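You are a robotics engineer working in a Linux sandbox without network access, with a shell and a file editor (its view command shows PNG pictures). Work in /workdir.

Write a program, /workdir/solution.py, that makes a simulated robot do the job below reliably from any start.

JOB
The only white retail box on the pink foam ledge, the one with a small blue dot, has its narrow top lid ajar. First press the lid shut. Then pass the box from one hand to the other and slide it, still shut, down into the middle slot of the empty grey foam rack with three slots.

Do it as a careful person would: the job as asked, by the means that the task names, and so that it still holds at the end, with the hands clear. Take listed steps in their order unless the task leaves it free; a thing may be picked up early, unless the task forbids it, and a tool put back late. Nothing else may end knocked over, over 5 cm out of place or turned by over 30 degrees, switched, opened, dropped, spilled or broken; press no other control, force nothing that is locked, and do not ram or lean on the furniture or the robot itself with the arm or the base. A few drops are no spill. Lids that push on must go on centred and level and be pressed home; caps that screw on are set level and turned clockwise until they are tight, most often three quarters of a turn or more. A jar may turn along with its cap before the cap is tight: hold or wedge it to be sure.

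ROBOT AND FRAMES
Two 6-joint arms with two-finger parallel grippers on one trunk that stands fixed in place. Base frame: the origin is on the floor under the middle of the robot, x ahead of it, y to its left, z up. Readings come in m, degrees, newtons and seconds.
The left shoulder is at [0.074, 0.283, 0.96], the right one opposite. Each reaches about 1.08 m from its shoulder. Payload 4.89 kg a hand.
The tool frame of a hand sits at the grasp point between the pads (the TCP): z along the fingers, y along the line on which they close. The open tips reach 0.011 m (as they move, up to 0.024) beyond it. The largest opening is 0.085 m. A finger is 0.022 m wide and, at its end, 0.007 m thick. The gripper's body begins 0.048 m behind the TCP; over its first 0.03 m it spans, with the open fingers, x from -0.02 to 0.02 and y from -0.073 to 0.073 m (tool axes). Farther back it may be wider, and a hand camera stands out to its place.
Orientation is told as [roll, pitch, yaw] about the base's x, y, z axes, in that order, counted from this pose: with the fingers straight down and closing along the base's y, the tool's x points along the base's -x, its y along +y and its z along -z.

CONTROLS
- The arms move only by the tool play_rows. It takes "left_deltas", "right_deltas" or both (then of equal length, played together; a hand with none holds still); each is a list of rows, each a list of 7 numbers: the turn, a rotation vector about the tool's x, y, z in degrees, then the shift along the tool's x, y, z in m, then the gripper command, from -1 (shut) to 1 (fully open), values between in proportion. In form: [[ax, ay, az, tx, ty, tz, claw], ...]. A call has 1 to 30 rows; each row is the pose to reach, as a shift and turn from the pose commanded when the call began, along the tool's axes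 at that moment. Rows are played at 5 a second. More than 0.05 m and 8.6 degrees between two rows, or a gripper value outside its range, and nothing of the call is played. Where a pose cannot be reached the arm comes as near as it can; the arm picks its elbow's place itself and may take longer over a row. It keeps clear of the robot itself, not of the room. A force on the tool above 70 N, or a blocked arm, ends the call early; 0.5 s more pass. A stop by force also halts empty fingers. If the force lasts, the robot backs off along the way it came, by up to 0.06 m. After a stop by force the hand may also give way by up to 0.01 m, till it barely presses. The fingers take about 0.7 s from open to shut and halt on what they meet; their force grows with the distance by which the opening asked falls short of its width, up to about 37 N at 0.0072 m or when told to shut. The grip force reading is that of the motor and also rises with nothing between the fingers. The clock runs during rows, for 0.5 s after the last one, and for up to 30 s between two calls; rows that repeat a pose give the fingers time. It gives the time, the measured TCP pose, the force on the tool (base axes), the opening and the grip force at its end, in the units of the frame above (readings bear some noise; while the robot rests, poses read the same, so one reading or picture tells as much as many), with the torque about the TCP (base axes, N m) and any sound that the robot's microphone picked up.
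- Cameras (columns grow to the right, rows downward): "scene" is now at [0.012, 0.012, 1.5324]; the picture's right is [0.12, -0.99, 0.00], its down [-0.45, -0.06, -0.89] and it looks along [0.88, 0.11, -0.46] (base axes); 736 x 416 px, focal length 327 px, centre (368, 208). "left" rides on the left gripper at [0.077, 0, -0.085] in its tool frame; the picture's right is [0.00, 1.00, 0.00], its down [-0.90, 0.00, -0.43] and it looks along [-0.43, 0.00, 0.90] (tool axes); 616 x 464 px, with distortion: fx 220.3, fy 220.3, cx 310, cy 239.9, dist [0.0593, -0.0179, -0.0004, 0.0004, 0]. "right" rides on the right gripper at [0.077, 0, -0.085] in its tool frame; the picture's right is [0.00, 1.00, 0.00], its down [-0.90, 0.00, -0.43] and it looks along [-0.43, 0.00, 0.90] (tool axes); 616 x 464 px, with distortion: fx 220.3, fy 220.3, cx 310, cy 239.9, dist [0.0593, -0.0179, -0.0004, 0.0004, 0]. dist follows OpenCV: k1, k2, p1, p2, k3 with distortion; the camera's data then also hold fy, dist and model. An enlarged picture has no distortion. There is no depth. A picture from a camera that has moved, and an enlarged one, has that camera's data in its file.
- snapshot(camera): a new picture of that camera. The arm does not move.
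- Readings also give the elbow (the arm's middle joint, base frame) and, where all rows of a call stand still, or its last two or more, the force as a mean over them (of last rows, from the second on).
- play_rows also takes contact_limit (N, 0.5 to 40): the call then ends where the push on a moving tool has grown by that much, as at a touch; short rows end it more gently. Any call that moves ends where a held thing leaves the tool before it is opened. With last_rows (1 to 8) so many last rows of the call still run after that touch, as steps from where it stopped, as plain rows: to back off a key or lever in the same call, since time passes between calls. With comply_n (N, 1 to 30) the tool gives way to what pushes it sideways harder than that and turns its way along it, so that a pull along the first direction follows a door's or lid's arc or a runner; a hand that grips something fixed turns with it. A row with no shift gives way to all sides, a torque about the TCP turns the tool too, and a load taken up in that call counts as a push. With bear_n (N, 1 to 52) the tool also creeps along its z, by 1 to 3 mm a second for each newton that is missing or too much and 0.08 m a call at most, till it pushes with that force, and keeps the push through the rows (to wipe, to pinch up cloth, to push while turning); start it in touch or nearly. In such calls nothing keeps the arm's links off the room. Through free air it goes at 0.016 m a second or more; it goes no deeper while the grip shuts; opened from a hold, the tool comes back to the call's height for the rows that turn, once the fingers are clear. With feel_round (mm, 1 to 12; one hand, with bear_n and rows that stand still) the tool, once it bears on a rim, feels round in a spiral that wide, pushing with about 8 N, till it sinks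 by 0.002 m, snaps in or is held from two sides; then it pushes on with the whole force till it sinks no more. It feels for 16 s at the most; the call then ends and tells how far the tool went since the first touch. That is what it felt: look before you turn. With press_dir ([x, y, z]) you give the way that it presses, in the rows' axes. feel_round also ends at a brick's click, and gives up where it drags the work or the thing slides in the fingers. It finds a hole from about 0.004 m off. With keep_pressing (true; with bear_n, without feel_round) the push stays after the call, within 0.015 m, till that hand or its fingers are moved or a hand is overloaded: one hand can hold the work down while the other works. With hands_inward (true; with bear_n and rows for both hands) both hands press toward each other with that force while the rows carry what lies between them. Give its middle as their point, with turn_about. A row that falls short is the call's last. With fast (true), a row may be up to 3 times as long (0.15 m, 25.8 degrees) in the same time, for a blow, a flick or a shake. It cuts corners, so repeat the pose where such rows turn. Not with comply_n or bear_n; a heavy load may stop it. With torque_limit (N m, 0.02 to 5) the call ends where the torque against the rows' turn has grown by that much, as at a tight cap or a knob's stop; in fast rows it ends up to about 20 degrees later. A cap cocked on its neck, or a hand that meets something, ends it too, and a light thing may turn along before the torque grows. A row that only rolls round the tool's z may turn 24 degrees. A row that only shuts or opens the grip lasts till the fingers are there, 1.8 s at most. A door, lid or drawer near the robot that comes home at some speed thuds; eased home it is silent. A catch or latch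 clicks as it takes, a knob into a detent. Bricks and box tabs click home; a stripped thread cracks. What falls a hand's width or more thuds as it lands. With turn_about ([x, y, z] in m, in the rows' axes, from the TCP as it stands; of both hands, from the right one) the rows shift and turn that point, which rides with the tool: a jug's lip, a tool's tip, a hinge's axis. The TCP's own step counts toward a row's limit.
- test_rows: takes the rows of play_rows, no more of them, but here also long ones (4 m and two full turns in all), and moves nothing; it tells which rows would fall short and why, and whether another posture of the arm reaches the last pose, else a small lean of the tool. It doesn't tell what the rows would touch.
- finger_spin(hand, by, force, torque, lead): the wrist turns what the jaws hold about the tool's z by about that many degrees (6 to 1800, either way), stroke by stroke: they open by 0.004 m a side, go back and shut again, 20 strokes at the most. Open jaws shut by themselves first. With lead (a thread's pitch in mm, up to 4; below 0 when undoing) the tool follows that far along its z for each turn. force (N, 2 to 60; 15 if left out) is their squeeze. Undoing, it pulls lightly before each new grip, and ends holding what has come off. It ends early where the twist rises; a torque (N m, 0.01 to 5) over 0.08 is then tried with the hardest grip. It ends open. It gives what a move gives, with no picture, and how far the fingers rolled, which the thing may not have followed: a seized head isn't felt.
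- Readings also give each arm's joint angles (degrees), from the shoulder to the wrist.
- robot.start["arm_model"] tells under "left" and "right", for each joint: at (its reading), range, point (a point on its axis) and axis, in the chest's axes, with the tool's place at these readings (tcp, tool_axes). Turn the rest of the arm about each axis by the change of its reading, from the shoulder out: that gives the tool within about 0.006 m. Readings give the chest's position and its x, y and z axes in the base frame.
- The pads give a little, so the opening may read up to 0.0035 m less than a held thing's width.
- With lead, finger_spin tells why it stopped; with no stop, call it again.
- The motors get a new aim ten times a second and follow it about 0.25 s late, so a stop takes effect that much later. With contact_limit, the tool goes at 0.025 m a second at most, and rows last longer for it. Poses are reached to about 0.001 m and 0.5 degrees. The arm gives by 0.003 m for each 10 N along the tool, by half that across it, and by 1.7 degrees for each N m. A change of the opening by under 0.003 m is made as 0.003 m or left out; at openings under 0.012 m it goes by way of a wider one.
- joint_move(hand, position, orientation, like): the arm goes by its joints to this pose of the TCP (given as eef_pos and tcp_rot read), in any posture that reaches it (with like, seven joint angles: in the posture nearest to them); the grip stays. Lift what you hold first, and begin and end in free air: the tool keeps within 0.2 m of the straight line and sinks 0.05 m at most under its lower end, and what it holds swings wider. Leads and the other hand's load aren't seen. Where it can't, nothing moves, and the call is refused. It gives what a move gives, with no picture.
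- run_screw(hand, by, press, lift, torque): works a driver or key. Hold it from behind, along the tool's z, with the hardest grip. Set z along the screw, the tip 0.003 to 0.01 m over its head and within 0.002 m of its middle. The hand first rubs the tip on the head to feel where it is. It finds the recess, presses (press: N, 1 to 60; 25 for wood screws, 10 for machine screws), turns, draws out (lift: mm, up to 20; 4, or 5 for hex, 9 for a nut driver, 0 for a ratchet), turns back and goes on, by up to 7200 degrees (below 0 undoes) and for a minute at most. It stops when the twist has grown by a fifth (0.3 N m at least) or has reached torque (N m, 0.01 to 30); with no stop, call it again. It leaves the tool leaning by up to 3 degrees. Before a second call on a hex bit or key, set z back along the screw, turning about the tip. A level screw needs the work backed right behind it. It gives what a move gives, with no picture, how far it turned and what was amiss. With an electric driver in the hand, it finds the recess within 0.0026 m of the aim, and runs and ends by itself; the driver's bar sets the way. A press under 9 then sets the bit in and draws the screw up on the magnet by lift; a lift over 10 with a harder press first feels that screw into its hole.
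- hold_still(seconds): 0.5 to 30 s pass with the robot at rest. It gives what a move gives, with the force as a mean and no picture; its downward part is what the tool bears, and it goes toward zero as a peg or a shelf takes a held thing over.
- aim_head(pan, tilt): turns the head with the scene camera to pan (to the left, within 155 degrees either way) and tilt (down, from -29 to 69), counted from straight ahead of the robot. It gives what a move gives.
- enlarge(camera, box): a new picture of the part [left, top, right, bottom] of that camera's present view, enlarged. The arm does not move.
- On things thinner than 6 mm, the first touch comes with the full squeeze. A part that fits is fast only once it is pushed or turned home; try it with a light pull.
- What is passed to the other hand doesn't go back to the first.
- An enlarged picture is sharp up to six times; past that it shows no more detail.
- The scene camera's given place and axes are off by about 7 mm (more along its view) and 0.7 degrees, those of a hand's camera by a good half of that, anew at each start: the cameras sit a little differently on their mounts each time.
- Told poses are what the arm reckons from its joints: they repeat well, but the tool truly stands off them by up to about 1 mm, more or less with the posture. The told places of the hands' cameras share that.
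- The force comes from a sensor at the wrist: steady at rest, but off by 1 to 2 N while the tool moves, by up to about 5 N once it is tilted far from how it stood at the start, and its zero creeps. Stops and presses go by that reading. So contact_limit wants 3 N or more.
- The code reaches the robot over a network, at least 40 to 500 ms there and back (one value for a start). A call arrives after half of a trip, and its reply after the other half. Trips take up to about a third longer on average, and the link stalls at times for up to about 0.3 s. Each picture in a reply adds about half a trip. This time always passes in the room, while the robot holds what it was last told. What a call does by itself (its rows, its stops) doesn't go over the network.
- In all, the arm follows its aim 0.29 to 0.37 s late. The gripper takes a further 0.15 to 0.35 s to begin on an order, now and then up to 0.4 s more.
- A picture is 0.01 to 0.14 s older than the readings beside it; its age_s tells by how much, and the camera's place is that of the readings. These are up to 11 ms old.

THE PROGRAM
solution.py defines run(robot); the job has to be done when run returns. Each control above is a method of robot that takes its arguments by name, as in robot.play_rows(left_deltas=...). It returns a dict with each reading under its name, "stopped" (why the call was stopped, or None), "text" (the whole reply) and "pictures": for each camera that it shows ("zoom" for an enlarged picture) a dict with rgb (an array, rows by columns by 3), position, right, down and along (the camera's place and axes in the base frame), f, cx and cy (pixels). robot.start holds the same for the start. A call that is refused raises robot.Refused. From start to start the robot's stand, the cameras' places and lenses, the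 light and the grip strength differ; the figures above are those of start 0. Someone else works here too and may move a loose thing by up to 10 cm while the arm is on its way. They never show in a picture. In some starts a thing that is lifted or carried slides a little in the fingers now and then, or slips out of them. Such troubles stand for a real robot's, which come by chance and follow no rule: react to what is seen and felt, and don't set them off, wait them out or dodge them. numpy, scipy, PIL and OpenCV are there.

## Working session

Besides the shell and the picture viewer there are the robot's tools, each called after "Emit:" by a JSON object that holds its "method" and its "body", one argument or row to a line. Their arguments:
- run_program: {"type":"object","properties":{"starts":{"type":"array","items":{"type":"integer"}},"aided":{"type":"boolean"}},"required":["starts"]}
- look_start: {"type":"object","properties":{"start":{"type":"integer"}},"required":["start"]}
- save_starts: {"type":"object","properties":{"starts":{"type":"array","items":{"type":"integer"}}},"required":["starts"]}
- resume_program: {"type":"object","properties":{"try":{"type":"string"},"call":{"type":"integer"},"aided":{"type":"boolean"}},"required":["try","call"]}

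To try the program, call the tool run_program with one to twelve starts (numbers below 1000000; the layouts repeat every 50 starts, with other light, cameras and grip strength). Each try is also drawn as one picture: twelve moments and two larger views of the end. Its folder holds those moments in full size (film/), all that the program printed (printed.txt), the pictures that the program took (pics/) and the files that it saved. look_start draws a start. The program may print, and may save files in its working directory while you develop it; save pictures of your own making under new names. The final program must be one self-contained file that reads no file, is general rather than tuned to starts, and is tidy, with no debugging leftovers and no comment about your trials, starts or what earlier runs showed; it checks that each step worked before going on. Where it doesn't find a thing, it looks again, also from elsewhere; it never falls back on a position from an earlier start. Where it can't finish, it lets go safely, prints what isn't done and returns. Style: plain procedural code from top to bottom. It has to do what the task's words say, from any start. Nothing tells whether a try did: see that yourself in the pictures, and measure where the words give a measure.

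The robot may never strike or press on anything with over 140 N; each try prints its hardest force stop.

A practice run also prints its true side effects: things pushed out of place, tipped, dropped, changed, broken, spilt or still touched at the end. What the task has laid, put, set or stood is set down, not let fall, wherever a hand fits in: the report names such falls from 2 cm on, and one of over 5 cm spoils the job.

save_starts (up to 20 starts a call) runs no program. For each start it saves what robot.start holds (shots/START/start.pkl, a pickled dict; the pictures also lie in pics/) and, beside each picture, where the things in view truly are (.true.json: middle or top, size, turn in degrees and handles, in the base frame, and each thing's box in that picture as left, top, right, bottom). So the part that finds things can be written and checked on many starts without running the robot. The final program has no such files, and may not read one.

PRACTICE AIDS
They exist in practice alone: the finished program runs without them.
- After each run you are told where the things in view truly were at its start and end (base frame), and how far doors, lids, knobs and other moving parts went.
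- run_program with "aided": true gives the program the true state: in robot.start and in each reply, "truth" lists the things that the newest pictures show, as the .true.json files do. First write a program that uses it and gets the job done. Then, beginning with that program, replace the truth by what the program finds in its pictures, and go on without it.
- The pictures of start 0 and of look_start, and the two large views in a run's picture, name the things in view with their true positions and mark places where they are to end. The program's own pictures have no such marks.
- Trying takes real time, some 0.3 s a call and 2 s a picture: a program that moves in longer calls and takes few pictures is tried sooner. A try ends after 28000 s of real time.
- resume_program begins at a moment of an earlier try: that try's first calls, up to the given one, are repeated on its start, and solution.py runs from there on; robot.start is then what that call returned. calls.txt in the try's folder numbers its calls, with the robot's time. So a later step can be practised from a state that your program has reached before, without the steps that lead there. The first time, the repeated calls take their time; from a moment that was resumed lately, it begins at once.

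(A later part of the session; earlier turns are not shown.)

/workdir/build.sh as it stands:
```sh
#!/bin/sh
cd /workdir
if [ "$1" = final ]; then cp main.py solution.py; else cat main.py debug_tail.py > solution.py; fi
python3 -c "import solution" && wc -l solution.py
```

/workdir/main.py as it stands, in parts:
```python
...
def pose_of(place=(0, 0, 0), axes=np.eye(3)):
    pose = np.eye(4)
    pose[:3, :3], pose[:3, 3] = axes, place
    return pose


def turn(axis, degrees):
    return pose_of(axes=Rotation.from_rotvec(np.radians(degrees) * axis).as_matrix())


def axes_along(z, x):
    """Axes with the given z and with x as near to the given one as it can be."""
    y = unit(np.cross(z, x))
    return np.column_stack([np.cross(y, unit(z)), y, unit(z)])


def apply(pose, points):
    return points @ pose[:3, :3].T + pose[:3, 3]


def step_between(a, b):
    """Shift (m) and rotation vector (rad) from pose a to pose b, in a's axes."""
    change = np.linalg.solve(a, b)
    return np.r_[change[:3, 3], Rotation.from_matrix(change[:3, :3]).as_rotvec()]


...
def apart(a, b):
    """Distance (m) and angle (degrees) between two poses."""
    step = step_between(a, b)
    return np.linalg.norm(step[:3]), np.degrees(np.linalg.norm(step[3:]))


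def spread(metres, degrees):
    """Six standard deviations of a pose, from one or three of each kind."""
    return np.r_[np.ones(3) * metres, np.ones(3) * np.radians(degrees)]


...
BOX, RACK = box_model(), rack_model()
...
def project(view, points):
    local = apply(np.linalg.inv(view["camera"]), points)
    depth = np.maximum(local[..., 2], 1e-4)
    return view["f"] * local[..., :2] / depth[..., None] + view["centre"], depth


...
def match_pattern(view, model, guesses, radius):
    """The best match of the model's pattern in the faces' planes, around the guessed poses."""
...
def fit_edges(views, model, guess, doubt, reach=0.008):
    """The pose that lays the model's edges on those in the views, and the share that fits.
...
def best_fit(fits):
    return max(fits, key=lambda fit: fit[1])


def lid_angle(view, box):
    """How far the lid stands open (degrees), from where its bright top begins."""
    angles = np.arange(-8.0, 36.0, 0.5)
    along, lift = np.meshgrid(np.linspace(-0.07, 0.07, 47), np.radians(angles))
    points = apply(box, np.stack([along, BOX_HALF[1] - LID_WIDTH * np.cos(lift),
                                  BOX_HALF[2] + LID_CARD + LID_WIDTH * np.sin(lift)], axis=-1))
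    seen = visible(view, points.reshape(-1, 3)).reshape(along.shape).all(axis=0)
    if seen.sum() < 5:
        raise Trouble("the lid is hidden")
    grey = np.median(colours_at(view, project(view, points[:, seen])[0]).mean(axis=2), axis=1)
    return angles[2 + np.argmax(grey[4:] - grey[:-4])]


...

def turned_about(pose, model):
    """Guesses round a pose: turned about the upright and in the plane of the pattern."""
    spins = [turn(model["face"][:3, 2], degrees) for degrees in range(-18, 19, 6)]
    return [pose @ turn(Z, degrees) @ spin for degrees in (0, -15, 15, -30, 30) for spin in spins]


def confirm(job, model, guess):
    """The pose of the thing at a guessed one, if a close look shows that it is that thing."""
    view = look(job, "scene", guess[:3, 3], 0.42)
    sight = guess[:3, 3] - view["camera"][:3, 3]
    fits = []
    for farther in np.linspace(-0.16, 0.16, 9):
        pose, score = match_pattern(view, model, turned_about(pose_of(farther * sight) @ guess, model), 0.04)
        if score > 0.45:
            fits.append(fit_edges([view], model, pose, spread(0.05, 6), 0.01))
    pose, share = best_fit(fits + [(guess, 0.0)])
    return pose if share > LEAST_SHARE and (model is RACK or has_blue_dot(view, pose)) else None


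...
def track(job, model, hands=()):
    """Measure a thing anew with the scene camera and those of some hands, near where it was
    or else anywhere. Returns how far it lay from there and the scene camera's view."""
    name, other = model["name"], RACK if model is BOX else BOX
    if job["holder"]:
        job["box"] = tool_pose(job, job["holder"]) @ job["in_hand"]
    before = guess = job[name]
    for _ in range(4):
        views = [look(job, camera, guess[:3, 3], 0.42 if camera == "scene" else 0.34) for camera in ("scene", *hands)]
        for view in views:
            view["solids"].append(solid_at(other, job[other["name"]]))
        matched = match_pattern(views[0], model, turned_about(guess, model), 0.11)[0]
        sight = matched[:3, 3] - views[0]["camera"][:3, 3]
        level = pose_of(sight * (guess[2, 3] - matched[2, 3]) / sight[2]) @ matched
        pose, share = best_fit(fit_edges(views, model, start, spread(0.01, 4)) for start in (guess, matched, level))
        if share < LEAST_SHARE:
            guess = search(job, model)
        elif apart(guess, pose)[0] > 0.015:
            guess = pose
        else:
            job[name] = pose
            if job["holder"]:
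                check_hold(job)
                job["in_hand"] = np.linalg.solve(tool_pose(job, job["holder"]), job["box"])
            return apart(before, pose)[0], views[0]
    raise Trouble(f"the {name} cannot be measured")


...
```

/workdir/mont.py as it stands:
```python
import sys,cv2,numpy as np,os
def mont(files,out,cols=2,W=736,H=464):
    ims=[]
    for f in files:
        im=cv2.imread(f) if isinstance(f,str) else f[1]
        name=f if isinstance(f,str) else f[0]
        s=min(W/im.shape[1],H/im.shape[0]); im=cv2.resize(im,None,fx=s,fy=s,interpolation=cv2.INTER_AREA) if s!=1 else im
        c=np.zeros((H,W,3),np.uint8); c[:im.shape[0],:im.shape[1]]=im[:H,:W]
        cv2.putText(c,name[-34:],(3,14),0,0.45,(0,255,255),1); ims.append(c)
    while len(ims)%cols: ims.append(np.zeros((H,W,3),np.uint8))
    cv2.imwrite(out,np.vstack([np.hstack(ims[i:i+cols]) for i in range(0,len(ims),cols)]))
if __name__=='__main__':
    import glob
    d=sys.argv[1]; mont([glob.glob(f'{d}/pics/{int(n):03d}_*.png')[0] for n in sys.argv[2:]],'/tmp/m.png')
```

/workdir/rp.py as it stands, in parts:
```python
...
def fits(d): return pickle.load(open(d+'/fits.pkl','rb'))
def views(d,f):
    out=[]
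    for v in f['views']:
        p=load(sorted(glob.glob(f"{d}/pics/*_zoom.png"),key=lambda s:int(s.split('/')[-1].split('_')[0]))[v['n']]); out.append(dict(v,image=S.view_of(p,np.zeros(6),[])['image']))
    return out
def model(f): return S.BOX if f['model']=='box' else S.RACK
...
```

```bash
cd /workdir && cut -c1-230 runs/014_start15/log.txt
```

```text
   7.0 #6     confirm rack [866.6 -109.3 801.3 | yaw -90.5 inpl -0.1 lean -4.5] [0.38, 1.0, 1.0, 1.0, 0.83, 0.83, 0.84, 0.85]
  11.1 #10    confirm box [855.1 148.5 823.2 | yaw -72.7 inpl -0.2 lean 0.2] [0.33, 0.98, 0.98, 0.98, 0.98, 0.51, 0.57, 0.33, 0.28]
  15.1 #13    sight scene [866.6 -109.4 801.3 | yaw -90.5 inpl -0.1 lean -4.5] [1.0, 1.0]
  23.4 #17    sight right [867.1 -100.8 790.3 | yaw -90.0 inpl -0.1 lean -4.3] [0.98, 0.98]
  30.5 #21    sight right [869.2 -100.8 791.6 | yaw -89.8 inpl 0.2 lean -4.4] [1.0, 1.0]
  37.9 #25    sight right [868.6 -97.7 792.1 | yaw -89.7 inpl 0.1 lean -4.8] [0.98, 0.98]
  53.5 #30    sight left [870.1 -102.1 787.6 | yaw -89.7 inpl 0.0 lean -4.2] [1.0, 1.0]
  61.1 #34    sight left [871.5 -101.2 788.2 | yaw -89.7 inpl 0.2 lean -4.7] [1.0, 1.0]
  69.0 #38    sight left [868.2 -102.4 786.2 | yaw -90.1 inpl -0.3 lean -5.0] [0.98, 0.98]
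  78.4 #40    calib rms 0.47667848414521513
  79.8 #44    confirm box [853.6 158.1 814.3 | yaw -72.1 inpl -0.0 lean 0.1] [0.3, 0.99, 0.99, 0.99, 0.99, 0.55, 0.58, 0.36, 0.34]
  79.8 #44  SURVEY rack [867.2 -99.8 792.0 | yaw -89.9 inpl -0.0 lean -4.5] box [853.6 158.1 814.3 | yaw -72.1 inpl -0.0 lean 0.1] {'scene': array([-0.55,  4.25,  5.27, -0.17, -0.48, -0.21]), 'right': array([ 2.54, -0.51, -1.45,  
  79.8 #44  SHUT_LID ()
  86.0 #45    fingers left 0.0 -> 0.0 16.5N 
  93.3 #52    track box ['left'] moved 2.0 [855.1 158.5 813.0 | yaw -72.0 inpl 0.1 lean -0.2] TRUE [0.856, 0.158, 0.812] yaw -72.0 tilt 0 lid 23.3 [0.97, 0.97, 0.97]
  93.3 #52    lid 23.5 
  98.1 #57    track box ['left'] moved 0.1 [855.0 158.5 813.1 | yaw -71.9 inpl 0.1 lean -0.2] TRUE [0.856, 0.158, 0.812] yaw -72.0 tilt 0 lid 23.3 [0.96, 0.96, 0.96]
 104.5 #58     ! play_rows stopped in row 17 (left hand): the force on the tool changed by as much as was asked; the commanded pose now lies on the row's line, as far along as the tool got ['heard: thud, thud']
 104.5 #58    feel left True short [-0.23  2.57  7.63 -0.21  0.02 -0.09] F [0.1, 0.1, 3.8] 
 109.9 #65    track box ['left'] moved 0.1 [855.1 158.5 813.1 | yaw -71.9 inpl 0.2 lean -0.3] TRUE [0.856, 0.158, 0.812] yaw -72.0 tilt 0 lid -0.0 [0.95, 0.95, 0.95]
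 109.9 #65    lid 1.5 
 109.9 #65    lid 1.5 
 116.7 #67    fingers left 65.0 -> 65.7 0.0N 
 116.7 #67  PASS_BOX ()
 116.7 #67  PICK_UP ('left',)
 116.7 #69    track box [] moved 0.6 [854.7 158.3 813.5 | yaw -72.2 inpl 0.0 lean -0.1] TRUE [0.856, 0.158, 0.812] yaw -72.0 tilt 0 lid -0.0 [0.98, 0.98, 0.98]
 116.7 #69    lid 2.0 
 116.7 #69  CLOSE_ON_BOX ('left',)
 119.9 #70    fingers left 65.0 -> 65.7 0.1N 
 128.5 #77    track box ['left'] moved 0.3 [854.9 158.3 813.3 | yaw -71.9 inpl 0.1 lean -0.2] TRUE [0.856, 0.158, 0.812] yaw -72.0 tilt 0 lid -0.0 [0.98, 0.98, 0.98]
 136.4 #79    feel left False short [-0.08  0.66  0.36 -0.17 -0.03 -0.14] F [0.1, 0.0, 4.8] 
 136.4 #83    track box ['left'] moved 0.0 [854.9 158.4 813.3 | yaw -72.0 inpl 0.0 lean -0.2] TRUE [0.856, 0.158, 0.812] yaw -72.0 tilt 0 lid -0.0 [0.99, 0.41, 0.4]
 142.7 #85    fingers left 21.3 -> 24.9 8.6N 
 145.1 #86    fingers left 33.0 -> 33.3 0.0N 
 147.8 #87    fingers left 20.5 -> 24.9 11.8N 
 154.0 #96    confirm box [851.2 167.0 820.5 | yaw -72.4 inpl 1.4 lean -0.8] [0.53, 0.97, 0.96, 0.94, 0.67, 0.23, 0.19, 0.31, 0.23]
 154.0 #100   track box ['left'] moved 28.9 [850.8 167.1 820.9 | yaw -72.3 inpl 1.4 lean -0.7] TRUE [0.851, 0.167, 0.82] yaw -72.0 tilt 1 lid -0.0 [0.94, 0.67, 0.23, 0.19, 0.31, 0.23, 0.96, 0.42, 0.42]
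 154.0 #100   X pick_up the box has slid in the fingers 
 154.0 #100   X pass_box the box has slid in the fingers 
 154.0 #100 LET_GO ()
 160.0 #101 SET_DOWN ()
 160.0 #105   track box ['left'] moved 0.1 [850.8 167.1 820.9 | yaw -72.2 inpl 1.5 lean -0.7] TRUE [0.851, 0.167, 0.82] yaw -72.0 tilt 1 lid -0.0 [0.96, 0.43, 0.44]
 163.6 #110   track box ['left'] moved 0.4 [850.7 167.3 819.0 | yaw -72.2 inpl 0.2 lean -0.0] TRUE [0.851, 0.167, 0.818] yaw -72.0 tilt 0 lid -0.0 [0.99, 0.42, 0.42]
 167.6 #111    ! play_rows stopped in row 5 (left hand): the force on the tool changed by as much as was asked; the commanded pose now lies on the row's line, as far along as the tool got []
 167.6 #111   feel left True short [-3.6   0.13  1.64 -0.08  0.21 -0.27] F [0.5, 0.2, 4.1] 
 167.6 #111 WITHDRAW ('left',)
 170.4 #112   fingers left 65.0 -> 65.1 0.1N 
 183.3 #116 PASS_BOX ()
 183.3 #116 PICK_UP ('left',)
 183.3 #118   track box [] moved 3.0 [852.8 169.3 813.6 | yaw -73.2 inpl 0.2 lean -0.1] TRUE [0.854, 0.169, 0.812] yaw -73.0 tilt 0 lid -0.0 [0.98, 0.98, 0.98]
 183.3 #118   lid 1.5 
 183.3 #118 CLOSE_ON_BOX ('left',)
 186.5 #119   fingers left 65.0 -> 65.1 0.2N 
 196.5 #126   track box ['left'] moved 0.9 [853.4 169.5 813.1 | yaw -73.1 inpl 0.2 lean -0.2] TRUE [0.854, 0.169, 0.812] yaw -73.0 tilt 0 lid -0.0 [0.97, 0.97, 0.97]
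 204.5 #128   feel left False short [0.13 0.22 0.02 0.02 0.01 0.34] F [0.1, 0.4, 4.9] 
 204.5 #132   track box ['left'] moved 0.2 [853.3 169.4 813.2 | yaw -73.2 inpl 0.1 lean -0.1] TRUE [0.854, 0.169, 0.812] yaw -73.0 tilt 0 lid -0.0 [0.99, 0.41, 0.41]
 210.8 #134   fingers left 20.5 -> 24.3 10.6N 
 212.9 #139   track box ['left'] moved 0.3 [853.3 168.8 847.9 | yaw -73.3 inpl 0.2 lean -0.0] TRUE [0.854, 0.168, 0.847] yaw -73.0 tilt 0 lid -0.0 [0.92, 0.37, 0.39]
 212.9 #141   track rack [] moved 0.1 [867.1 -99.7 792.1 | yaw -90.0 inpl -0.0 lean -4.7]  [1.0, 1.0, 1.0]
 218.7 #146   track box ['left'] moved 0.4 [853.1 137.1 847.8 | yaw -81.7 inpl 0.4 lean -0.1] TRUE [0.853, 0.137, 0.847] yaw -82.0 tilt 0 lid -0.0 [0.92, 0.36, 0.38]
 223.4 #151   track box ['left'] moved 2.3 [853.3 104.5 846.2 | yaw -90.2 inpl 2.3 lean -0.1] TRUE [0.853, 0.104, 0.846] yaw -90.0 tilt 2 lid -0.0 [0.99, 0.35, 0.35]
 223.4 #151 CLOSE_ON_BOX ('right',)
 228.1 #152   fingers right 65.0 -> 65.1 0.2N 
 237.9 #161   track box ['right', 'left'] moved 0.2 [853.3 104.4 846.3 | yaw -90.3 inpl 2.0 lean -0.1] TRUE [0.853, 0.104, 0.846] yaw -90.0 tilt 2 lid -0.0 [0.96, 0.33, 0.32]
 247.1 #163   feel right False short [-0.85 -0.3  -0.17 -0.14 -0.08  0.16] F [-0.8, 0.6, -0.5] 
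 247.1 #169   track box ['right', 'left'] moved 0.2 [853.3 104.5 846.3 | yaw -90.2 inpl 2.0 lean -0.1] TRUE [0.853, 0.104, 0.846] yaw -90.0 tilt 2 lid -0.0 [0.94, 0.35, 0.35]
 254.6 #171   fingers right 21.3 -> 24.9 8.5N 
 257.0 #172   fingers right 33.0 -> 32.7 0.0N 
 259.6 #173   fingers right 20.5 -> 24.3 12.0N 
 259.6 #179   track box ['right', 'left'] moved 0.2 [853.6 104.6 846.1 | yaw -90.1 inpl 2.2 lean -0.1] TRUE [0.853, 0.104, 0.846] yaw -90.0 tilt 2 lid -0.0 [0.96, 0.96, 0.96]
 259.6 #179 RACK_BOX ()
 259.6 #179 WITHDRAW ('left',)
 265.5 #180   fingers left 65.0 -> 65.1 0.1N 
 268.5 #185   track box ['right'] moved 0.3 [853.4 104.5 846.0 | yaw -90.0 inpl 2.1 lean -0.2] TRUE [0.854, 0.104, 0.845] yaw -90.0 tilt 2 lid -0.0 [0.9, 0.47, 0.47]
 268.5 #185   lid 1.5 
 268.5 #187   track rack [] moved 0.2 [867.3 -99.8 792.0 | yaw -90.0 inpl -0.0 lean -4.6]  [0.99, 0.99, 0.99]
 274.0 #192   track box ['right'] moved 1.6 [854.5 104.0 871.4 | yaw -89.6 inpl 0.4 lean -4.3] TRUE [0.856, 0.104, 0.87] yaw -90.0 tilt 4 lid -0.0 [0.89, 0.4, 0.38]
 278.7 #197   track box ['right'] moved 1.6 [860.2 53.1 869.9 | yaw -90.0 inpl 0.1 lean -4.5] TRUE [0.86, 0.053, 0.869] yaw -90.0 tilt 4 lid -0.0 [0.91, 0.41, 0.4]
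 283.3 #202   track box ['right'] moved 0.4 [864.4 2.3 870.3 | yaw -90.0 inpl 0.1 lean -4.5] TRUE [0.865, 0.002, 0.869] yaw -90.0 tilt 4 lid -0.0 [0.92, 0.4, 0.4]
 288.0 #207   track box ['right'] moved 4.7 [868.4 -49.8 865.4 | yaw -89.6 inpl -4.3 lean -4.6] TRUE [0.869, -0.05, 0.864] yaw -90.0 tilt 6 lid -0.0 [0.89, 0.48, 0.51]
 292.6 #212   track box ['right'] moved 0.4 [874.0 -100.0 869.2 | yaw -90.1 inpl -0.6 lean -4.8] TRUE [0.874, -0.1, 0.868] yaw -90.0 tilt 5 lid -0.0 [0.89, 0.42, 0.42]
 301.4 #221   track box ['right', 'left'] moved 0.1 [874.0 -100.0 869.1 | yaw -90.0 inpl -0.5 lean -5.0] TRUE [0.874, -0.1, 0.868] yaw -90.0 tilt 5 lid -0.0 [0.94, 0.31, 0.32]
 301.4 #227   track rack ['right', 'left'] moved 0.2 [867.3 -99.6 792.1 | yaw -89.9 inpl -0.1 lean -4.4]  [0.92, 0.6, 0.6]
 301.4 #227 LINE_UP ()
 309.6 #234   rel [0.4 0.6 77.4 | yaw -0.0 inpl -0.6 lean -0.1] feet [ 1.01  0.55 14.02  1.01  0.5  15.69] F [-0.8, 1.2, -2.2] TRUE [0.874, -0.1, 0.868] yaw -90.0 tilt 5 lid -0.0 [0.89]
 315.8 #242   rel [-0.0 0.2 66.7 | yaw -0.1 inpl -0.2 lean -0.5] feet [ 0.22 -0.24  3.94  0.26 -0.52  4.4 ] F [-0.9, 1.0, -1.6] TRUE [0.873, -0.1, 0.858] yaw -90.0 tilt 5 lid -0.0 [0.89]
 315.8 #242 SLIDE_IN ()
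 321.5 #243   feel right False short [ 0.26 -0.63  0.23  0.   -0.    0.  ] F [-1.0, 0.9, -1.7] 
 322.9 #250   rel [-0.0 0.0 59.1 | yaw -0.1 inpl -0.3 lean -0.5] feet [ 0.28 -0.39 -3.76  0.32 -0.66 -3.11] F [-1.0, 1.0, -1.8] TRUE [0.872, -0.1, 0.85] yaw -90.0 tilt 5 lid -0.0 [0.89]
 328.9 #251   feel right False short [-0.43  0.49 -0.25  0.   -0.    0.  ] F [-0.9, 1.2, -1.7] 
 330.3 #258   rel [-0.2 1.0 46.3 | yaw -0.1 inpl -0.3 lean -0.5] feet [  0.14   0.57 -16.53   0.18   0.31 -15.85] F [-0.8, 1.1, -1.5] TRUE [0.872, -0.1, 0.837] yaw -90.0 tilt 5 lid -0.0 [0.92]
 336.6 #259   feel right False short [ 0.52 -0.33  0.63  0.08  0.29  0.11] F [-1.0, 0.1, 1.4] 
 337.9 #266   rel [-0.2 0.1 34.2 | yaw 0.0 inpl 0.1 lean -0.5] feet [ -0.3   -0.49 -28.12  -0.31  -0.4  -28.5 ] F [-0.8, 0.2, 1.8] TRUE [0.87, -0.1, 0.824] yaw -90.0 tilt 5 lid -0.0 [0.88]
 337.9 #266 WITHDRAW ('right',)
 343.9 #267   fingers right 65.0 -> 65.7 0.0N 
 346.9 #274   track box ['right', 'left'] moved 1.6 [869.0 -99.3 824.9 | yaw -89.8 inpl 0.3 lean -4.8] TRUE [0.869, -0.1, 0.824] yaw -90.0 tilt 4 lid -0.0 [0.84, 0.84, 0.85]
 346.9 #274 FINISH ()
 346.9 #274 LET_GO ()
 366.6 #280   track box [] moved 2.1 [867.1 -99.2 825.6 | yaw -89.4 inpl 0.5 lean -7.1] TRUE [0.869, -0.1, 0.824] yaw -90.0 tilt 4 lid -0.0 [0.89, 0.89, 0.89]
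 366.6 #280   lid -1.0 
 366.6 #280 END cpu 13.9
```

View /workdir/runs/014_start15/film.png

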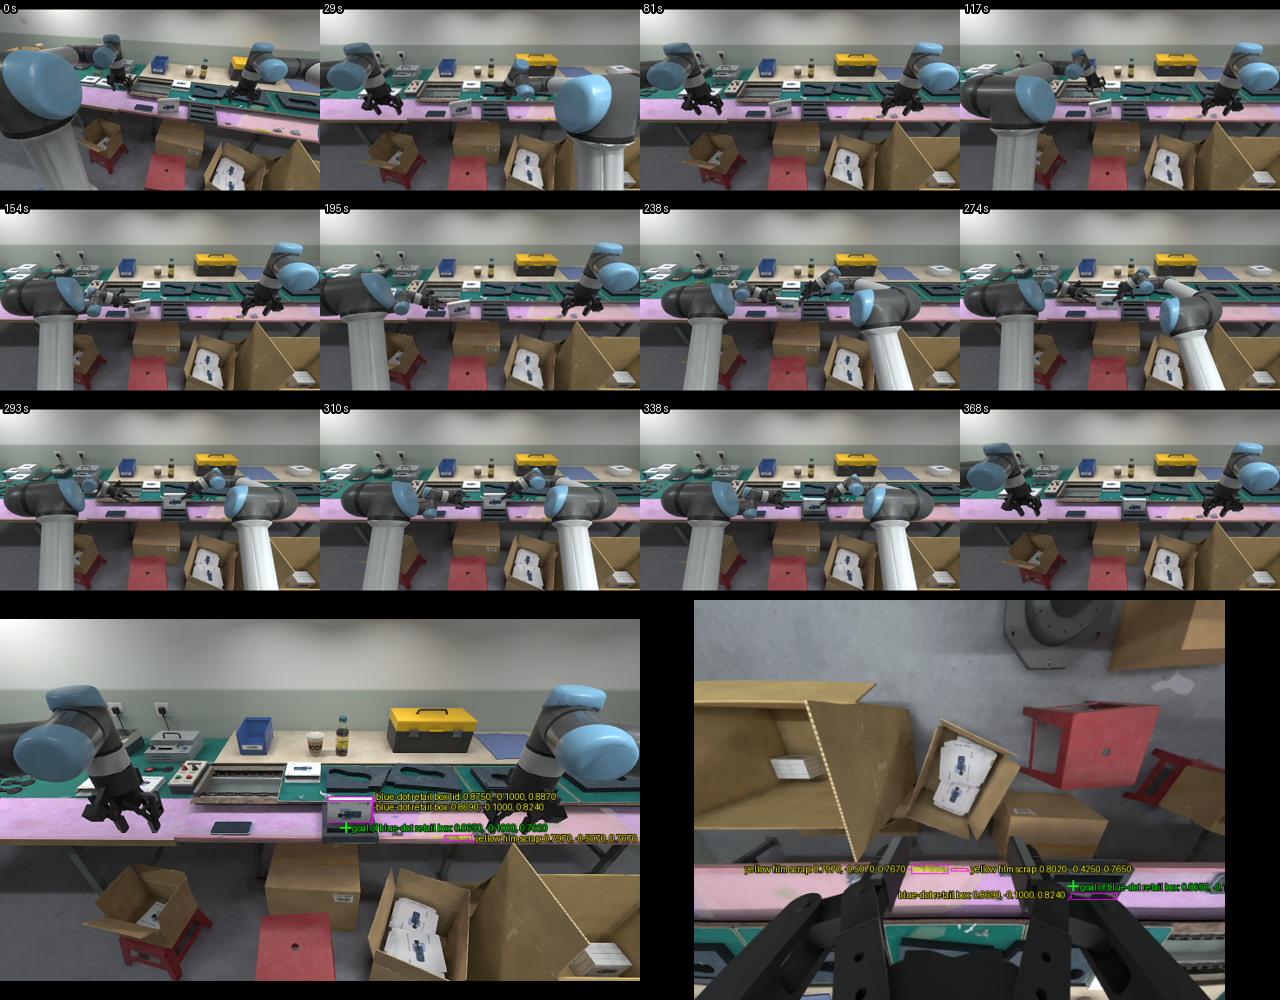

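```bash
cd /workdir && for s in 2 16 17; do echo == $s; grep -E "X |!|rel |feel|END|confirm|calib" runs/014_start$s/log.txt | cut -c1-200; done; cat rp.py
```

```text
== 2
   5.1 #6     confirm rack [809.9 -88.6 785.4 | yaw -89.4 inpl 0.1 lean -5.3] [0.4, 1.0, 1.0, 1.0, 0.84, 0.84, 0.84, 0.84, 0.3]
   7.6 #10    confirm box [794.2 169.2 808.0 | yaw -71.5 inpl 0.3 lean -0.6] [0.29, 0.34, 0.99, 0.99, 0.99, 0.99, 0.55, 0.37, 0.31]
  62.0 #40    calib rms 0.5012909627787825
  63.1 #44    confirm box [803.9 156.7 812.5 | yaw -72.2 inpl -0.1 lean -0.1] [0.25, 0.28, 0.98, 0.98, 0.98, 0.98, 0.54, 0.37, 0.32]
  80.0 #58     ! play_rows stopped in row 15 (left hand): the force on the tool changed by as much as was asked; the commanded pose now lies on the row's line, as far along as the tool got ['heard: th
  80.0 #58    feel left True short [ 0.69  3.31 10.93 -0.41  0.01  0.19] F [0.2, 0.2, 2.2] 
  88.7 #67  PASS_BOX ()
  88.7 #69  CLOSE_ON_BOX ('left',)
 103.9 #79    feel left False short [-0.48 -0.    0.17  0.   -0.07 -0.01] F [2.0, 1.3, -0.3] 
 113.9 #97  CLOSE_ON_BOX ('right',)
 131.2 #109   feel right False short [-0.37 -0.56  0.58 -0.21  0.15  0.12] F [0.3, 0.1, -0.5] 
 135.4 #123 RACK_BOX ()
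 162.6 #178   rel [0.3 2.0 76.9 | yaw -0.4 inpl -0.2 lean 0.1] feet [ 0.44  2.63 14.09  0.61  1.5  14.81] F [0.3, -0.1, -1.7] TRUE [0.826, -0.1, 0.868] yaw -91.0 tilt 4 lid -0.0 [0.97]
 165.7 #186   rel [-0.4 -0.1 66.6 | yaw 0.1 inpl 0.0 lean -0.3] feet [-0.38 -0.52  4.19 -0.42 -0.25  4.01] F [0.2, -0.1, -1.5] TRUE [0.823, -0.1, 0.858] yaw -90.0 tilt 5 lid -0.0 [0.97]
 168.5 #187   feel right False short [ 0.01  0.13 -0.56 -0.    0.   -0.  ] F [0.0, -0.1, -1.1] 
 169.6 #194   rel [-0.6 0.7 58.5 | yaw 0.1 inpl -0.1 lean -0.2] feet [-0.46  0.28 -4.05 -0.51  0.57 -3.87] F [0.2, -0.1, -1.1] TRUE [0.823, -0.1, 0.849] yaw -90.0 tilt 5 lid -0.0 [0.96]
 172.8 #195   feel right False short [-0.3  -0.44  0.34 -0.    0.   -0.  ] F [0.1, -0.2, -1.2] 
 173.8 #202   rel [0.3 -0.2 46.8 | yaw 0.1 inpl -0.1 lean -0.2] feet [  0.4   -0.66 -15.73   0.36  -0.38 -15.63] F [0.2, 0.0, -1.0] TRUE [0.821, -0.1, 0.838] yaw -90.0 tilt 5 lid -0.0 [0.89]
 177.2 #203   feel right False short [0.74 0.24 1.02 0.   0.2  0.02] F [-0.2, 0.2, 2.5] 
 178.2 #210   rel [0.2 0.6 34.3 | yaw 0.1 inpl -0.0 lean -0.2] feet [  0.23   0.14 -28.19   0.18   0.46 -28.28] F [0.2, 0.3, 2.4] TRUE [0.821, -0.1, 0.824] yaw -90.0 tilt 5 lid -0.0 [0.9]
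 199.3 #224 END cpu 11.0
== 16
   6.1 #6     confirm rack [914.8 -88.9 780.8 | yaw -90.1 inpl 1.0 lean -5.1] [0.42, 1.0, 1.0, 0.84, 0.85, 0.85, 0.83]
   8.6 #10    confirm box [901.2 168.7 808.0 | yaw -72.1 inpl 1.1 lean -0.1] [0.33, 0.91, 0.91, 0.92, 0.63, 0.58, 0.32, 0.34, 0.34]
  64.8 #41    calib rms 0.5136073912968606
  65.9 #45    confirm box [903.9 157.8 815.0 | yaw -71.8 inpl 0.2 lean 0.2] [0.32, 0.91, 0.91, 0.91, 0.91, 0.58, 0.59, 0.44, 0.31]
  83.5 #59     ! play_rows stopped in row 17 (left hand): the force on the tool changed by as much as was asked; the commanded pose now lies on the row's line, as far along as the tool got ['heard: th
  83.5 #59    feel left True short [ 0.29  3.2   7.8  -0.1  -0.03  0.01] F [0.0, -0.8, 2.8] 
  92.1 #68  PASS_BOX ()
  92.1 #70  CLOSE_ON_BOX ('left',)
 107.1 #80    feel left False short [-0.26  0.74 -0.68 -0.17 -0.38 -0.11] F [-0.1, 0.2, 2.1] 
 125.0 #102 CLOSE_ON_BOX ('right',)
 142.4 #114   feel right False short [ 0.11  0.02  0.16 -0.29 -0.49 -0.19] F [0.0, 0.2, 0.3] 
 150.3 #130 RACK_BOX ()
 177.7 #185   rel [-0.9 1.3 77.0 | yaw -0.1 inpl 0.1 lean -0.0] feet [-0.98  1.44 14.64 -0.92  1.03 14.41] F [0.3, 0.3, -0.3] TRUE [0.924, -0.099, 0.868] yaw -90.0 tilt 4 lid -0.0 [0.88]
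 180.8 #193   rel [1.0 -1.0 66.7 | yaw -0.2 inpl -0.1 lean 0.5] feet [ 1.11 -0.08  3.88  1.2  -0.68  4.49] F [0.1, 0.7, -0.3] TRUE [0.921, -0.101, 0.858] yaw -90.0 tilt 4 lid -0.0 [0.89]
 183.7 #201   rel [-0.1 0.0 66.5 | yaw -0.2 inpl -0.2 lean 0.5] feet [0.08 0.95 3.66 0.18 0.32 4.43] F [0.0, 0.4, -0.6] TRUE [0.922, -0.1, 0.858] yaw -90.0 tilt 4 lid -0.0 [0.88]
 186.6 #209   rel [0.0 -0.1 66.1 | yaw -0.2 inpl -0.3 lean 0.0] feet [ 0.31  0.22  3.23  0.41 -0.47  4.06] F [-0.1, 0.6, -0.3] TRUE [0.922, -0.1, 0.858] yaw -90.0 tilt 5 lid -0.0 [0.88]
 189.5 #210   feel right False short [ 0.41 -0.12 -0.17  0.    0.   -0.  ] F [0.0, 0.3, -0.5] 
 190.6 #217   rel [-0.2 0.5 58.7 | yaw -0.2 inpl -0.3 lean 0.0] feet [ 0.03  0.86 -4.14  0.13  0.17 -3.37] F [-0.2, 0.3, -0.3] TRUE [0.922, -0.1, 0.85] yaw -90.0 tilt 5 lid -0.0 [0.88]
 193.8 #218   feel right False short [-0.21  0.53 -0.21  0.    0.   -0.  ] F [-0.3, 0.9, -0.7] 
 194.8 #225   rel [-0.5 0.5 46.2 | yaw -0.2 inpl -0.3 lean 0.0] feet [ -0.25   0.87 -16.74  -0.15   0.16 -15.91] F [-0.2, 0.8, -0.5] TRUE [0.921, -0.1, 0.837] yaw -90.0 tilt 5 lid -0.0 [0.88]
 198.2 #226   feel right False short [ 0.32 -0.14  1.4  -0.1   0.2   0.02] F [0.0, -0.2, 1.6] 
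 199.3 #233   rel [0.3 -0.2 33.0 | yaw -0.2 inpl -0.1 lean 0.1] feet [  0.38   0.22 -29.65   0.48  -0.42 -29.38] F [-0.5, -0.2, 2.0] TRUE [0.919, -0.101, 0.824] yaw -90.0 tilt 5 lid -0.0 [0.82]
 220.7 #247 END cpu 11.6
== 17
   6.2 #6     confirm rack [868.4 -39.9 780.5 | yaw -89.7 inpl -0.1 lean -4.9] [0.38, 1.0, 1.0, 1.0, 0.83, 0.83, 0.83, 0.83]
   9.3 #10    confirm box [854.0 217.8 802.1 | yaw -71.7 inpl 0.1 lean -0.2] [0.26, 0.51, 0.99, 0.99, 0.99, 0.56, 0.36, 0.34, 0.28]
  67.4 #40    calib rms 0.42495161300164824
  68.5 #44    confirm box [855.6 208.3 812.3 | yaw -72.1 inpl -0.1 lean 0.1] [0.25, 0.99, 0.99, 0.99, 0.99, 0.53, 0.54, 0.34, 0.29]
  87.1 #58     ! play_rows stopped in row 15 (left hand): the force on the tool changed by as much as was asked; the commanded pose now lies on the row's line, as far along as the tool got ['heard: th
  87.1 #58    feel left True short [ 0.37  3.57  8.94 -0.4   0.08  0.24] F [0.0, 1.1, 2.7] 
  96.6 #67  PASS_BOX ()
  96.6 #69  CLOSE_ON_BOX ('left',)
 112.8 #79    feel left False short [ 0.47 -0.92 -0.34 -0.04 -0.12  0.07] F [0.6, 2.4, 2.0] 
 124.4 #101   X pass_box the box has slid in the fingers 
 142.1 #111 PASS_BOX ()
 142.1 #113 CLOSE_ON_BOX ('left',)
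 159.9 #123   feel left False short [ 0.24 -0.17 -0.37 -0.26  0.02  0.19] F [0.0, 2.3, 1.8] 
 173.1 #143 CLOSE_ON_BOX ('right',)
 191.9 #155   feel right False short [ 0.83 -1.02  0.35  0.17  0.05 -0.26] F [-0.3, -1.9, 0.3] 
 205.2 #173 RACK_BOX ()
 239.1 #228   rel [0.7 1.0 77.2 | yaw -0.2 inpl -0.2 lean -0.0] feet [ 0.92  1.22 14.41  0.99  0.73 15.07] F [-0.4, -1.6, 0.1] TRUE [0.875, -0.051, 0.868] yaw -90.0 tilt 5 lid -0.0 [0.92]
 243.1 #236   rel [0.3 0.0 66.4 | yaw -0.2 inpl 0.1 lean -0.1] feet [ 0.11  0.19  4.04  0.18 -0.29  3.68] F [0.3, -2.3, -0.3] TRUE [0.873, -0.05, 0.857] yaw -90.0 tilt 5 lid -0.0 [0.89]
 246.8 #244   rel [0.3 -0.7 65.9 | yaw -0.1 inpl 0.0 lean 0.4] feet [ 0.2  -0.02  3.38  0.26 -0.44  3.43] F [0.2, -2.3, -0.3] TRUE [0.872, -0.05, 0.857] yaw -90.0 tilt 4 lid -0.0 [0.9]
 250.4 #245   feel right False short [ 0.23  0.28  0.23 -0.   -0.   -0.  ] F [0.0, -2.0, -0.8] 
 251.5 #252   rel [0.1 0.1 58.5 | yaw -0.1 inpl -0.0 lean 0.4] feet [ 0.08  0.82 -4.11  0.14  0.4  -3.84] F [0.0, -2.0, -0.8] TRUE [0.872, -0.05, 0.85] yaw -90.0 tilt 4 lid -0.0 [0.92]
 255.6 #253   feel right False short [-0.6   0.14  0.53 -0.   -0.   -0.  ] F [-0.2, -2.0, 0.0] 
 256.8 #260   rel [0.8 -0.4 46.2 | yaw -0.1 inpl -0.0 lean 0.4] feet [  0.74   0.27 -16.36   0.8   -0.14 -16.14] F [-0.2, -2.0, 0.2] TRUE [0.871, -0.051, 0.838] yaw -90.0 tilt 4 lid -0.0 [0.93]
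 261.0 #261   feel right False short [ 0.67 -0.08  0.32  0.    0.1   0.01] F [-0.2, -2.1, 1.2] 
 262.1 #268   rel [-0.1 -0.6 33.3 | yaw -0.1 inpl 0.1 lean 0.4] feet [ -0.16   0.08 -29.18  -0.1   -0.3  -29.14] F [0.1, -2.4, 1.0] TRUE [0.87, -0.05, 0.825] yaw -90.0 tilt 4 lid -0.0 [0.87]
 285.4 #282 END cpu 13.3
"""replay stored fits: python3 rp.py runs/X n [model]"""
import sys,pickle,glob,cv2,numpy as np, main as S
from dev import load
np.set_printoptions(precision=2,suppress=True,linewidth=200)
U=np.r_[1000,1000,1000,57.3,57.3,57.3]
def fits(d): return pickle.load(open(d+'/fits.pkl','rb'))
def views(d,f):
    out=[]
    for v in f['views']:
        p=load(sorted(glob.glob(f"{d}/pics/*_zoom.png"),key=lambda s:int(s.split('/')[-1].split('_')[0]))[v['n']]); out.append(dict(v,image=S.view_of(p,np.zeros(6),[])['image']))
    return out
def model(f): return S.BOX if f['model']=='box' else S.RACK
def one(view,model,e,pose):
    keep=model['edges']; model['edges']=e[None]
    try: return S.find_edges(view,model,pose,0.001,pose)
    finally: model['edges']=keep
def overlay(view,model,pose):
    im=np.clip(view["image"][:,:,::-1],0,255).astype(np.uint8).copy()
    for e in model["edges"]:
        o,w,J,sp=one(view,model,e,pose)
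        if len(o):
            u=S.project(view,S.apply(pose,e[0]))[0]
            cv2.circle(im,tuple(int(round(a)) for a in u),1,(0,255,0) if w[0]>0.2 and abs(o[0])<0.6*sp[0] else (0,0,255),-1)
    return im
if __name__=='__main__':
    from mont import mont
    d=sys.argv[1]; F=fits(d); ims=[]
    for a in sys.argv[2:]:
        n,m=int(a.rstrip('br')),a[-1]
        groups={}
        for f in F:
            if f['n']==n and f['model'][0]==m: groups.setdefault(tuple(v['n'] for v in f['views']),[]).append(f)
        for g in groups.values():
            f=max(g,key=lambda f:f['share'])
            ims+=[(f"{v['n']} {f['model']} {f['share']:.2f}",overlay(v,model(f),f['pose'])) for v in views(d,f)]
    mont(ims,'/tmp/m.png')
```

```bash
cd /workdir && cat > t7.py <<'E'
import sys,rp,numpy as np,main as S,cv2,time
from mont import mont
d=sys.argv[1]; F=rp.fits(d); seen=set(); ims=[]
for f in F:
    if f['model']!='box' or f['doubt'][0]!=0.01 or f['n'] in seen: continue
    seen.add(f['n']); V=rp.views(d,f)
    out=[]
    for r in (0.03,0.06,0.11):
        t=time.time(); m,s=S.match_pattern(V[0],S.BOX,S.turned_about(f['guess'],S.BOX),r)
        out.append(f"r{r}: s {s:.2f} d {S.apart(m,f['pose'])[0]*1000:.0f} a {S.apart(m,f['pose'])[1]:.0f} t{time.time()-t:.2f}")
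    print(f['n'],len(V),round(f['share'],2),' | '.join(out))
    if len(ims)<6 and S.apart(m,f['pose'])[0]>0.02 and f['n']%3==0:
        im=np.clip(V[0]['image'][:,:,::-1],0,255).astype(np.uint8).copy()
        for p in S.project(V[0],S.apply(m,S.BOX['edges'][:,0]))[0]: cv2.circle(im,tuple(int(a) for a in p),1,(0,0,255),-1)
        ims.append((str(f['n']),im))
mont(ims,'/tmp/m.png')
E
python3 t7.py runs/014_start15
```

```text
52 2 0.97 r0.03: s 0.89 d 2 a 0 t0.03 | r0.06: s 0.89 d 2 a 0 t0.03 | r0.11: s 0.89 d 2 a 0 t0.03
57 2 0.96 r0.03: s 0.90 d 0 a 0 t0.02 | r0.06: s 0.90 d 0 a 0 t0.03 | r0.11: s 0.90 d 0 a 0 t0.02
65 2 0.95 r0.03: s 0.89 d 0 a 0 t0.02 | r0.06: s 0.89 d 0 a 0 t0.03 | r0.11: s 0.89 d 0 a 0 t0.02
69 1 0.98 r0.03: s 0.89 d 1 a 0 t0.03 | r0.06: s 0.89 d 1 a 0 t0.03 | r0.11: s 0.89 d 1 a 0 t0.03
77 2 0.98 r0.03: s 0.88 d 0 a 0 t0.02 | r0.06: s 0.88 d 0 a 0 t0.03 | r0.11: s 0.88 d 0 a 0 t0.02
83 2 0.99 r0.03: s 0.67 d 2 a 19 t0.03 | r0.06: s 0.67 d 2 a 19 t0.03 | r0.11: s 0.67 d 2 a 19 t0.02
92 2 0.29 r0.03: s 0.73 d 25 a 20 t0.02 | r0.06: s 0.73 d 25 a 20 t0.03 | r0.11: s 0.73 d 25 a 20 t0.02
100 2 0.96 r0.03: s 0.73 d 2 a 19 t0.02 | r0.06: s 0.73 d 2 a 19 t0.03 | r0.11: s 0.73 d 2 a 19 t0.02
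105 2 0.96 r0.03: s 0.73 d 2 a 19 t0.02 | r0.06: s 0.73 d 2 a 19 t0.03 | r0.11: s 0.73 d 2 a 19 t0.02
110 2 0.99 r0.03: s 0.72 d 3 a 19 t0.02 | r0.06: s 0.72 d 3 a 19 t0.03 | r0.11: s 0.72 d 3 a 19 t0.02
118 1 0.98 r0.03: s 0.89 d 3 a 1 t0.02 | r0.06: s 0.89 d 3 a 1 t0.03 | r0.11: s 0.89 d 3 a 1 t0.02
126 2 0.97 r0.03: s 0.87 d 1 a 0 t0.02 | r0.06: s 0.87 d 1 a 0 t0.03 | r0.11: s 0.87 d 1 a 0 t0.02
132 2 0.99 r0.03: s 0.67 d 3 a 19 t0.03 | r0.06: s 0.67 d 3 a 19 t0.03 | r0.11: s 0.67 d 3 a 19 t0.03
139 2 0.92 r0.03: s 0.72 d 8 a 35 t0.03 | r0.06: s 0.72 d 8 a 35 t0.03 | r0.11: s 0.72 d 8 a 35 t0.02
146 2 0.92 r0.03: s 0.70 d 3 a 19 t0.03 | r0.06: s 0.70 d 3 a 19 t0.03 | r0.11: s 0.70 d 3 a 19 t0.03
151 2 0.99 r0.03: s 0.68 d 3 a 18 t0.03 | r0.06: s 0.68 d 3 a 18 t0.03 | r0.11: s 0.68 d 3 a 18 t0.03
161 3 0.96 r0.03: s 0.70 d 3 a 19 t0.03 | r0.06: s 0.70 d 3 a 19 t0.03 | r0.11: s 0.70 d 3 a 19 t0.03
169 3 0.94 r0.03: s 0.55 d 0 a 19 t0.03 | r0.06: s 0.55 d 0 a 19 t0.03 | r0.11: s 0.55 d 0 a 19 t0.03
179 3 0.96 r0.03: s 0.54 d 0 a 0 t0.03 | r0.06: s 0.54 d 0 a 0 t0.03 | r0.11: s 0.54 d 0 a 0 t0.03
185 2 0.9 r0.03: s 0.75 d 0 a 19 t0.03 | r0.06: s 0.75 d 0 a 19 t0.03 | r0.11: s 0.75 d 0 a 19 t0.02
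192 2 0.89 r0.03: s 0.76 d 6 a 36 t0.02 | r0.06: s 0.76 d 6 a 36 t0.03 | r0.11: s 0.76 d 6 a 36 t0.03
197 2 0.91 r0.03: s 0.75 d 2 a 34 t0.02 | r0.06: s 0.75 d 2 a 34 t0.03 | r0.11: s 0.75 d 2 a 34 t0.03
202 2 0.92 r0.03: s 0.75 d 0 a 35 t0.02 | r0.06: s 0.75 d 0 a 35 t0.03 | r0.11: s 0.75 d 0 a 35 t0.03
207 2 0.89 r0.03: s 0.73 d 1 a 17 t0.03 | r0.06: s 0.73 d 1 a 17 t0.03 | r0.11: s 0.73 d 1 a 17 t0.02
212 2 0.89 r0.03: s 0.74 d 3 a 34 t0.02 | r0.06: s 0.74 d 3 a 34 t0.03 | r0.11: s 0.74 d 3 a 34 t0.03
221 3 0.94 r0.03: s 0.74 d 2 a 35 t0.03 | r0.06: s 0.74 d 2 a 35 t0.03 | r0.11: s 0.74 d 2 a 35 t0.03
274 3 0.84 r0.03: s 0.55 d 1 a 0 t0.03 | r0.06: s 0.55 d 1 a 0 t0.03 | r0.11: s 0.55 d 1 a 0 t0.03
280 1 0.89 r0.03: s 0.56 d 2 a 2 t0.02 | r0.06: s 0.56 d 2 a 2 t0.03 | r0.11: s 0.56 d 2 a 2 t0.02Traceback (most recent call last):
  File "/workdir/t7.py", line 16, in <module>
    mont(ims,'/tmp/m.png')
    ~~~~^^^^^^^^^^^^^^^^^^
  File "/workdir/mont.py", line 11, in mont
    cv2.imwrite(out,np.vstack([np.hstack(ims[i:i+cols]) for i in range(0,len(ims),cols)]))
                    ~~~~~~~~~^^^^^^^^^^^^^^^^^^^^^^^^^^^^^^^^^^^^^^^^^^^^^^^^^^^^^^^^^^^^
    return _nx.concatenate(arrs, 0, dtype=dtype, casting=casting)
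           ~~~~~~~~~~~~~~~^^^^^^^^^^^^^^^^^^^^^^^^^^^^^^^^^^^^^^^
ValueError: need at least one array to concatenate
```

```bash
cd /workdir && python3 - <<'E'
s=open('main.py').read()
old=s[s.index('def turned_about(pose, model):'):s.index('def confirm(')]
s=s.replace(old,'')
s=s.replace('''def axes_along(z, x):''','''def turned_about(pose, axis, most, step):
    """A fan of poses round a given one, turned by up to so many degrees about one of its axes."""
    return [pose @ turn(axis, degrees) for degrees in range(-most, most + 1, step)]


def axes_along(z, x):''')
s=s.replace('''    fits = []
    for farther in np.linspace(-0.16, 0.16, 9):
        pose, score = match_pattern(view, model, turned_about(pose_of(farther * sight) @ guess, model), 0.04)
''','''    fan = [pose for yawed in turned_about(guess, Z, 30, 15)
           for pose in turned_about(yawed, model["face"][:3, 2], 18, 6)]
    fits = []
    for farther in np.linspace(-0.16, 0.16, 9):
        pose, score = match_pattern(view, model, [pose_of(farther * sight) @ pose for pose in fan], 0.04)
''')
s=s.replace('''        matched = match_pattern(views[0], model, turned_about(guess, model), 0.11)[0]
        sight = matched[:3, 3] - views[0]["camera"][:3, 3]
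        level = pose_of(sight * (guess[2, 3] - matched[2, 3]) / sight[2]) @ matched
        pose, share = best_fit(fit_edges(views, model, start, spread(0.01, 4)) for start in (guess, matched, level))
''','''        pose, share = fit_near(views, model, guess)
''')
s=s.replace('''def lid_angle(view, box):''','''def fit_near(views, model, guess):
    """The best fit of a thing that is where it was, has been moved along the ledge, or has slid
    and turned in the plane of its pattern."""
    matched = match_pattern(views[0], model, turned_about(guess, Z, 30, 10), 0.11)[0]
    sight = matched[:3, 3] - views[0]["camera"][:3, 3]
    moved = pose_of(sight * (guess[2, 3] - matched[2, 3]) / sight[2]) @ matched
    slid = [match_pattern(views[0], model, [pose], 0.11)[0]
            for pose in turned_about(guess, model["face"][:3, 2], 24, 8)]
    return best_fit(fit_edges(views, model, start, spread(0.01, 4)) for start in (guess, moved, *slid))


def lid_angle(view, box):''')
open('main.py','w').write(s)
E
./build.sh; cat > t8.py <<'E'
import sys,rp,numpy as np,main as S,time
d=sys.argv[1]; F=rp.fits(d); seen=set()
for f in F:
    if f['doubt'][0]!=0.01 or (f['n'],f['model']) in seen: continue
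    seen.add((f['n'],f['model'])); V=rp.views(d,f)
    t=time.time(); p,s=S.fit_near(V,rp.model(f),f['guess'])
    print(f['n'],f['model'],len(V),round(f['share'],2),round(s,2),S.step_between(f['pose'],p)*rp.U,round(time.time()-t,2))
E
python3 t8.py runs/014_start15
```

```text
1033 solution.py
52 box 2 0.97 0.97 [-0.    0.   -0.    0.   -0.01 -0.  ] 0.5
57 box 2 0.96 0.96 [ 0.  0. -0. -0.  0. -0.] 0.5
65 box 2 0.95 0.95 [ 0.   -0.    0.   -0.    0.01  0.  ] 0.49
69 box 1 0.98 0.98 [ 0.  0. -0. -0. -0.  0.] 0.26
77 box 2 0.98 0.98 [-0. -0.  0. -0.  0. -0.] 0.46
83 box 2 0.99 0.99 [-0.  0.  0.  0.  0. -0.] 0.42
92 box 2 0.29 0.94 [-10.39   0.37 -23.43   1.97   0.45   0.94] 0.42
100 box 2 0.96 0.96 [-0.    0.   -0.   -0.   -0.01 -0.  ] 0.41
105 box 2 0.96 0.96 [-0.    0.   -0.   -0.   -0.01 -0.  ] 0.41
110 box 2 0.99 0.99 [-0.    0.   -0.   -0.   -0.01 -0.  ] 0.4
118 box 1 0.98 0.99 [-0.   -0.    0.   -0.   -0.01 -0.01] 0.26
126 box 2 0.97 0.98 [ 0.    0.   -0.01  0.    0.    0.  ] 0.46
132 box 2 0.99 0.99 [ 0.    0.01 -0.01  0.   -0.01 -0.  ] 0.42
139 box 2 0.92 0.92 [ 0.   -0.01  0.01  0.    0.01  0.01] 0.43
141 rack 1 1.0 1.0 [ 0. -0.  0. -0.  0.  0.] 0.35
146 box 2 0.92 0.93 [ 0.   -0.    0.   -0.    0.01  0.  ] 0.43
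151 box 2 0.99 0.99 [-0.  0.  0.  0.  0.  0.] 0.42
161 box 3 0.96 0.96 [-0.  0.  0. -0.  0.  0.] 0.6
169 box 3 0.94 0.94 [-0.01  0.    0.    0.   -0.01 -0.01] 0.59
179 box 3 0.96 0.96 [-0.    0.   -0.    0.   -0.01 -0.  ] 0.58
185 box 2 0.9 0.9 [-0. -0.  0. -0. -0.  0.] 0.43
187 rack 1 0.99 0.99 [-0.  0.  0. -0. -0. -0.] 0.35
192 box 2 0.89 0.9 [-0.03  0.08 -0.05 -0.01 -0.03 -0.05] 0.44
197 box 2 0.91 0.91 [-0.    0.04 -0.03 -0.01 -0.02 -0.04] 0.45
202 box 2 0.92 0.92 [-0.  0.  0.  0. -0. -0.] 0.42
207 box 2 0.89 0.89 [-0. -0.  0.  0. -0. -0.] 0.45
212 box 2 0.89 0.9 [-0.01  0.02 -0.01 -0.01 -0.02 -0.04] 0.47
221 box 3 0.94 0.94 [-0.01 -0.01  0.01  0.01  0.02  0.01] 0.74
227 rack 3 0.92 0.92 [ 0. -0.  0. -0. -0. -0.] 1.08
274 box 3 0.84 0.91 [ 0.   -0.06  0.09 -0.4   0.03 -0.08] 0.74
280 box 1 0.89 0.9 [-0.04 -0.18  0.1   0.   -0.12 -0.22] 0.31
```

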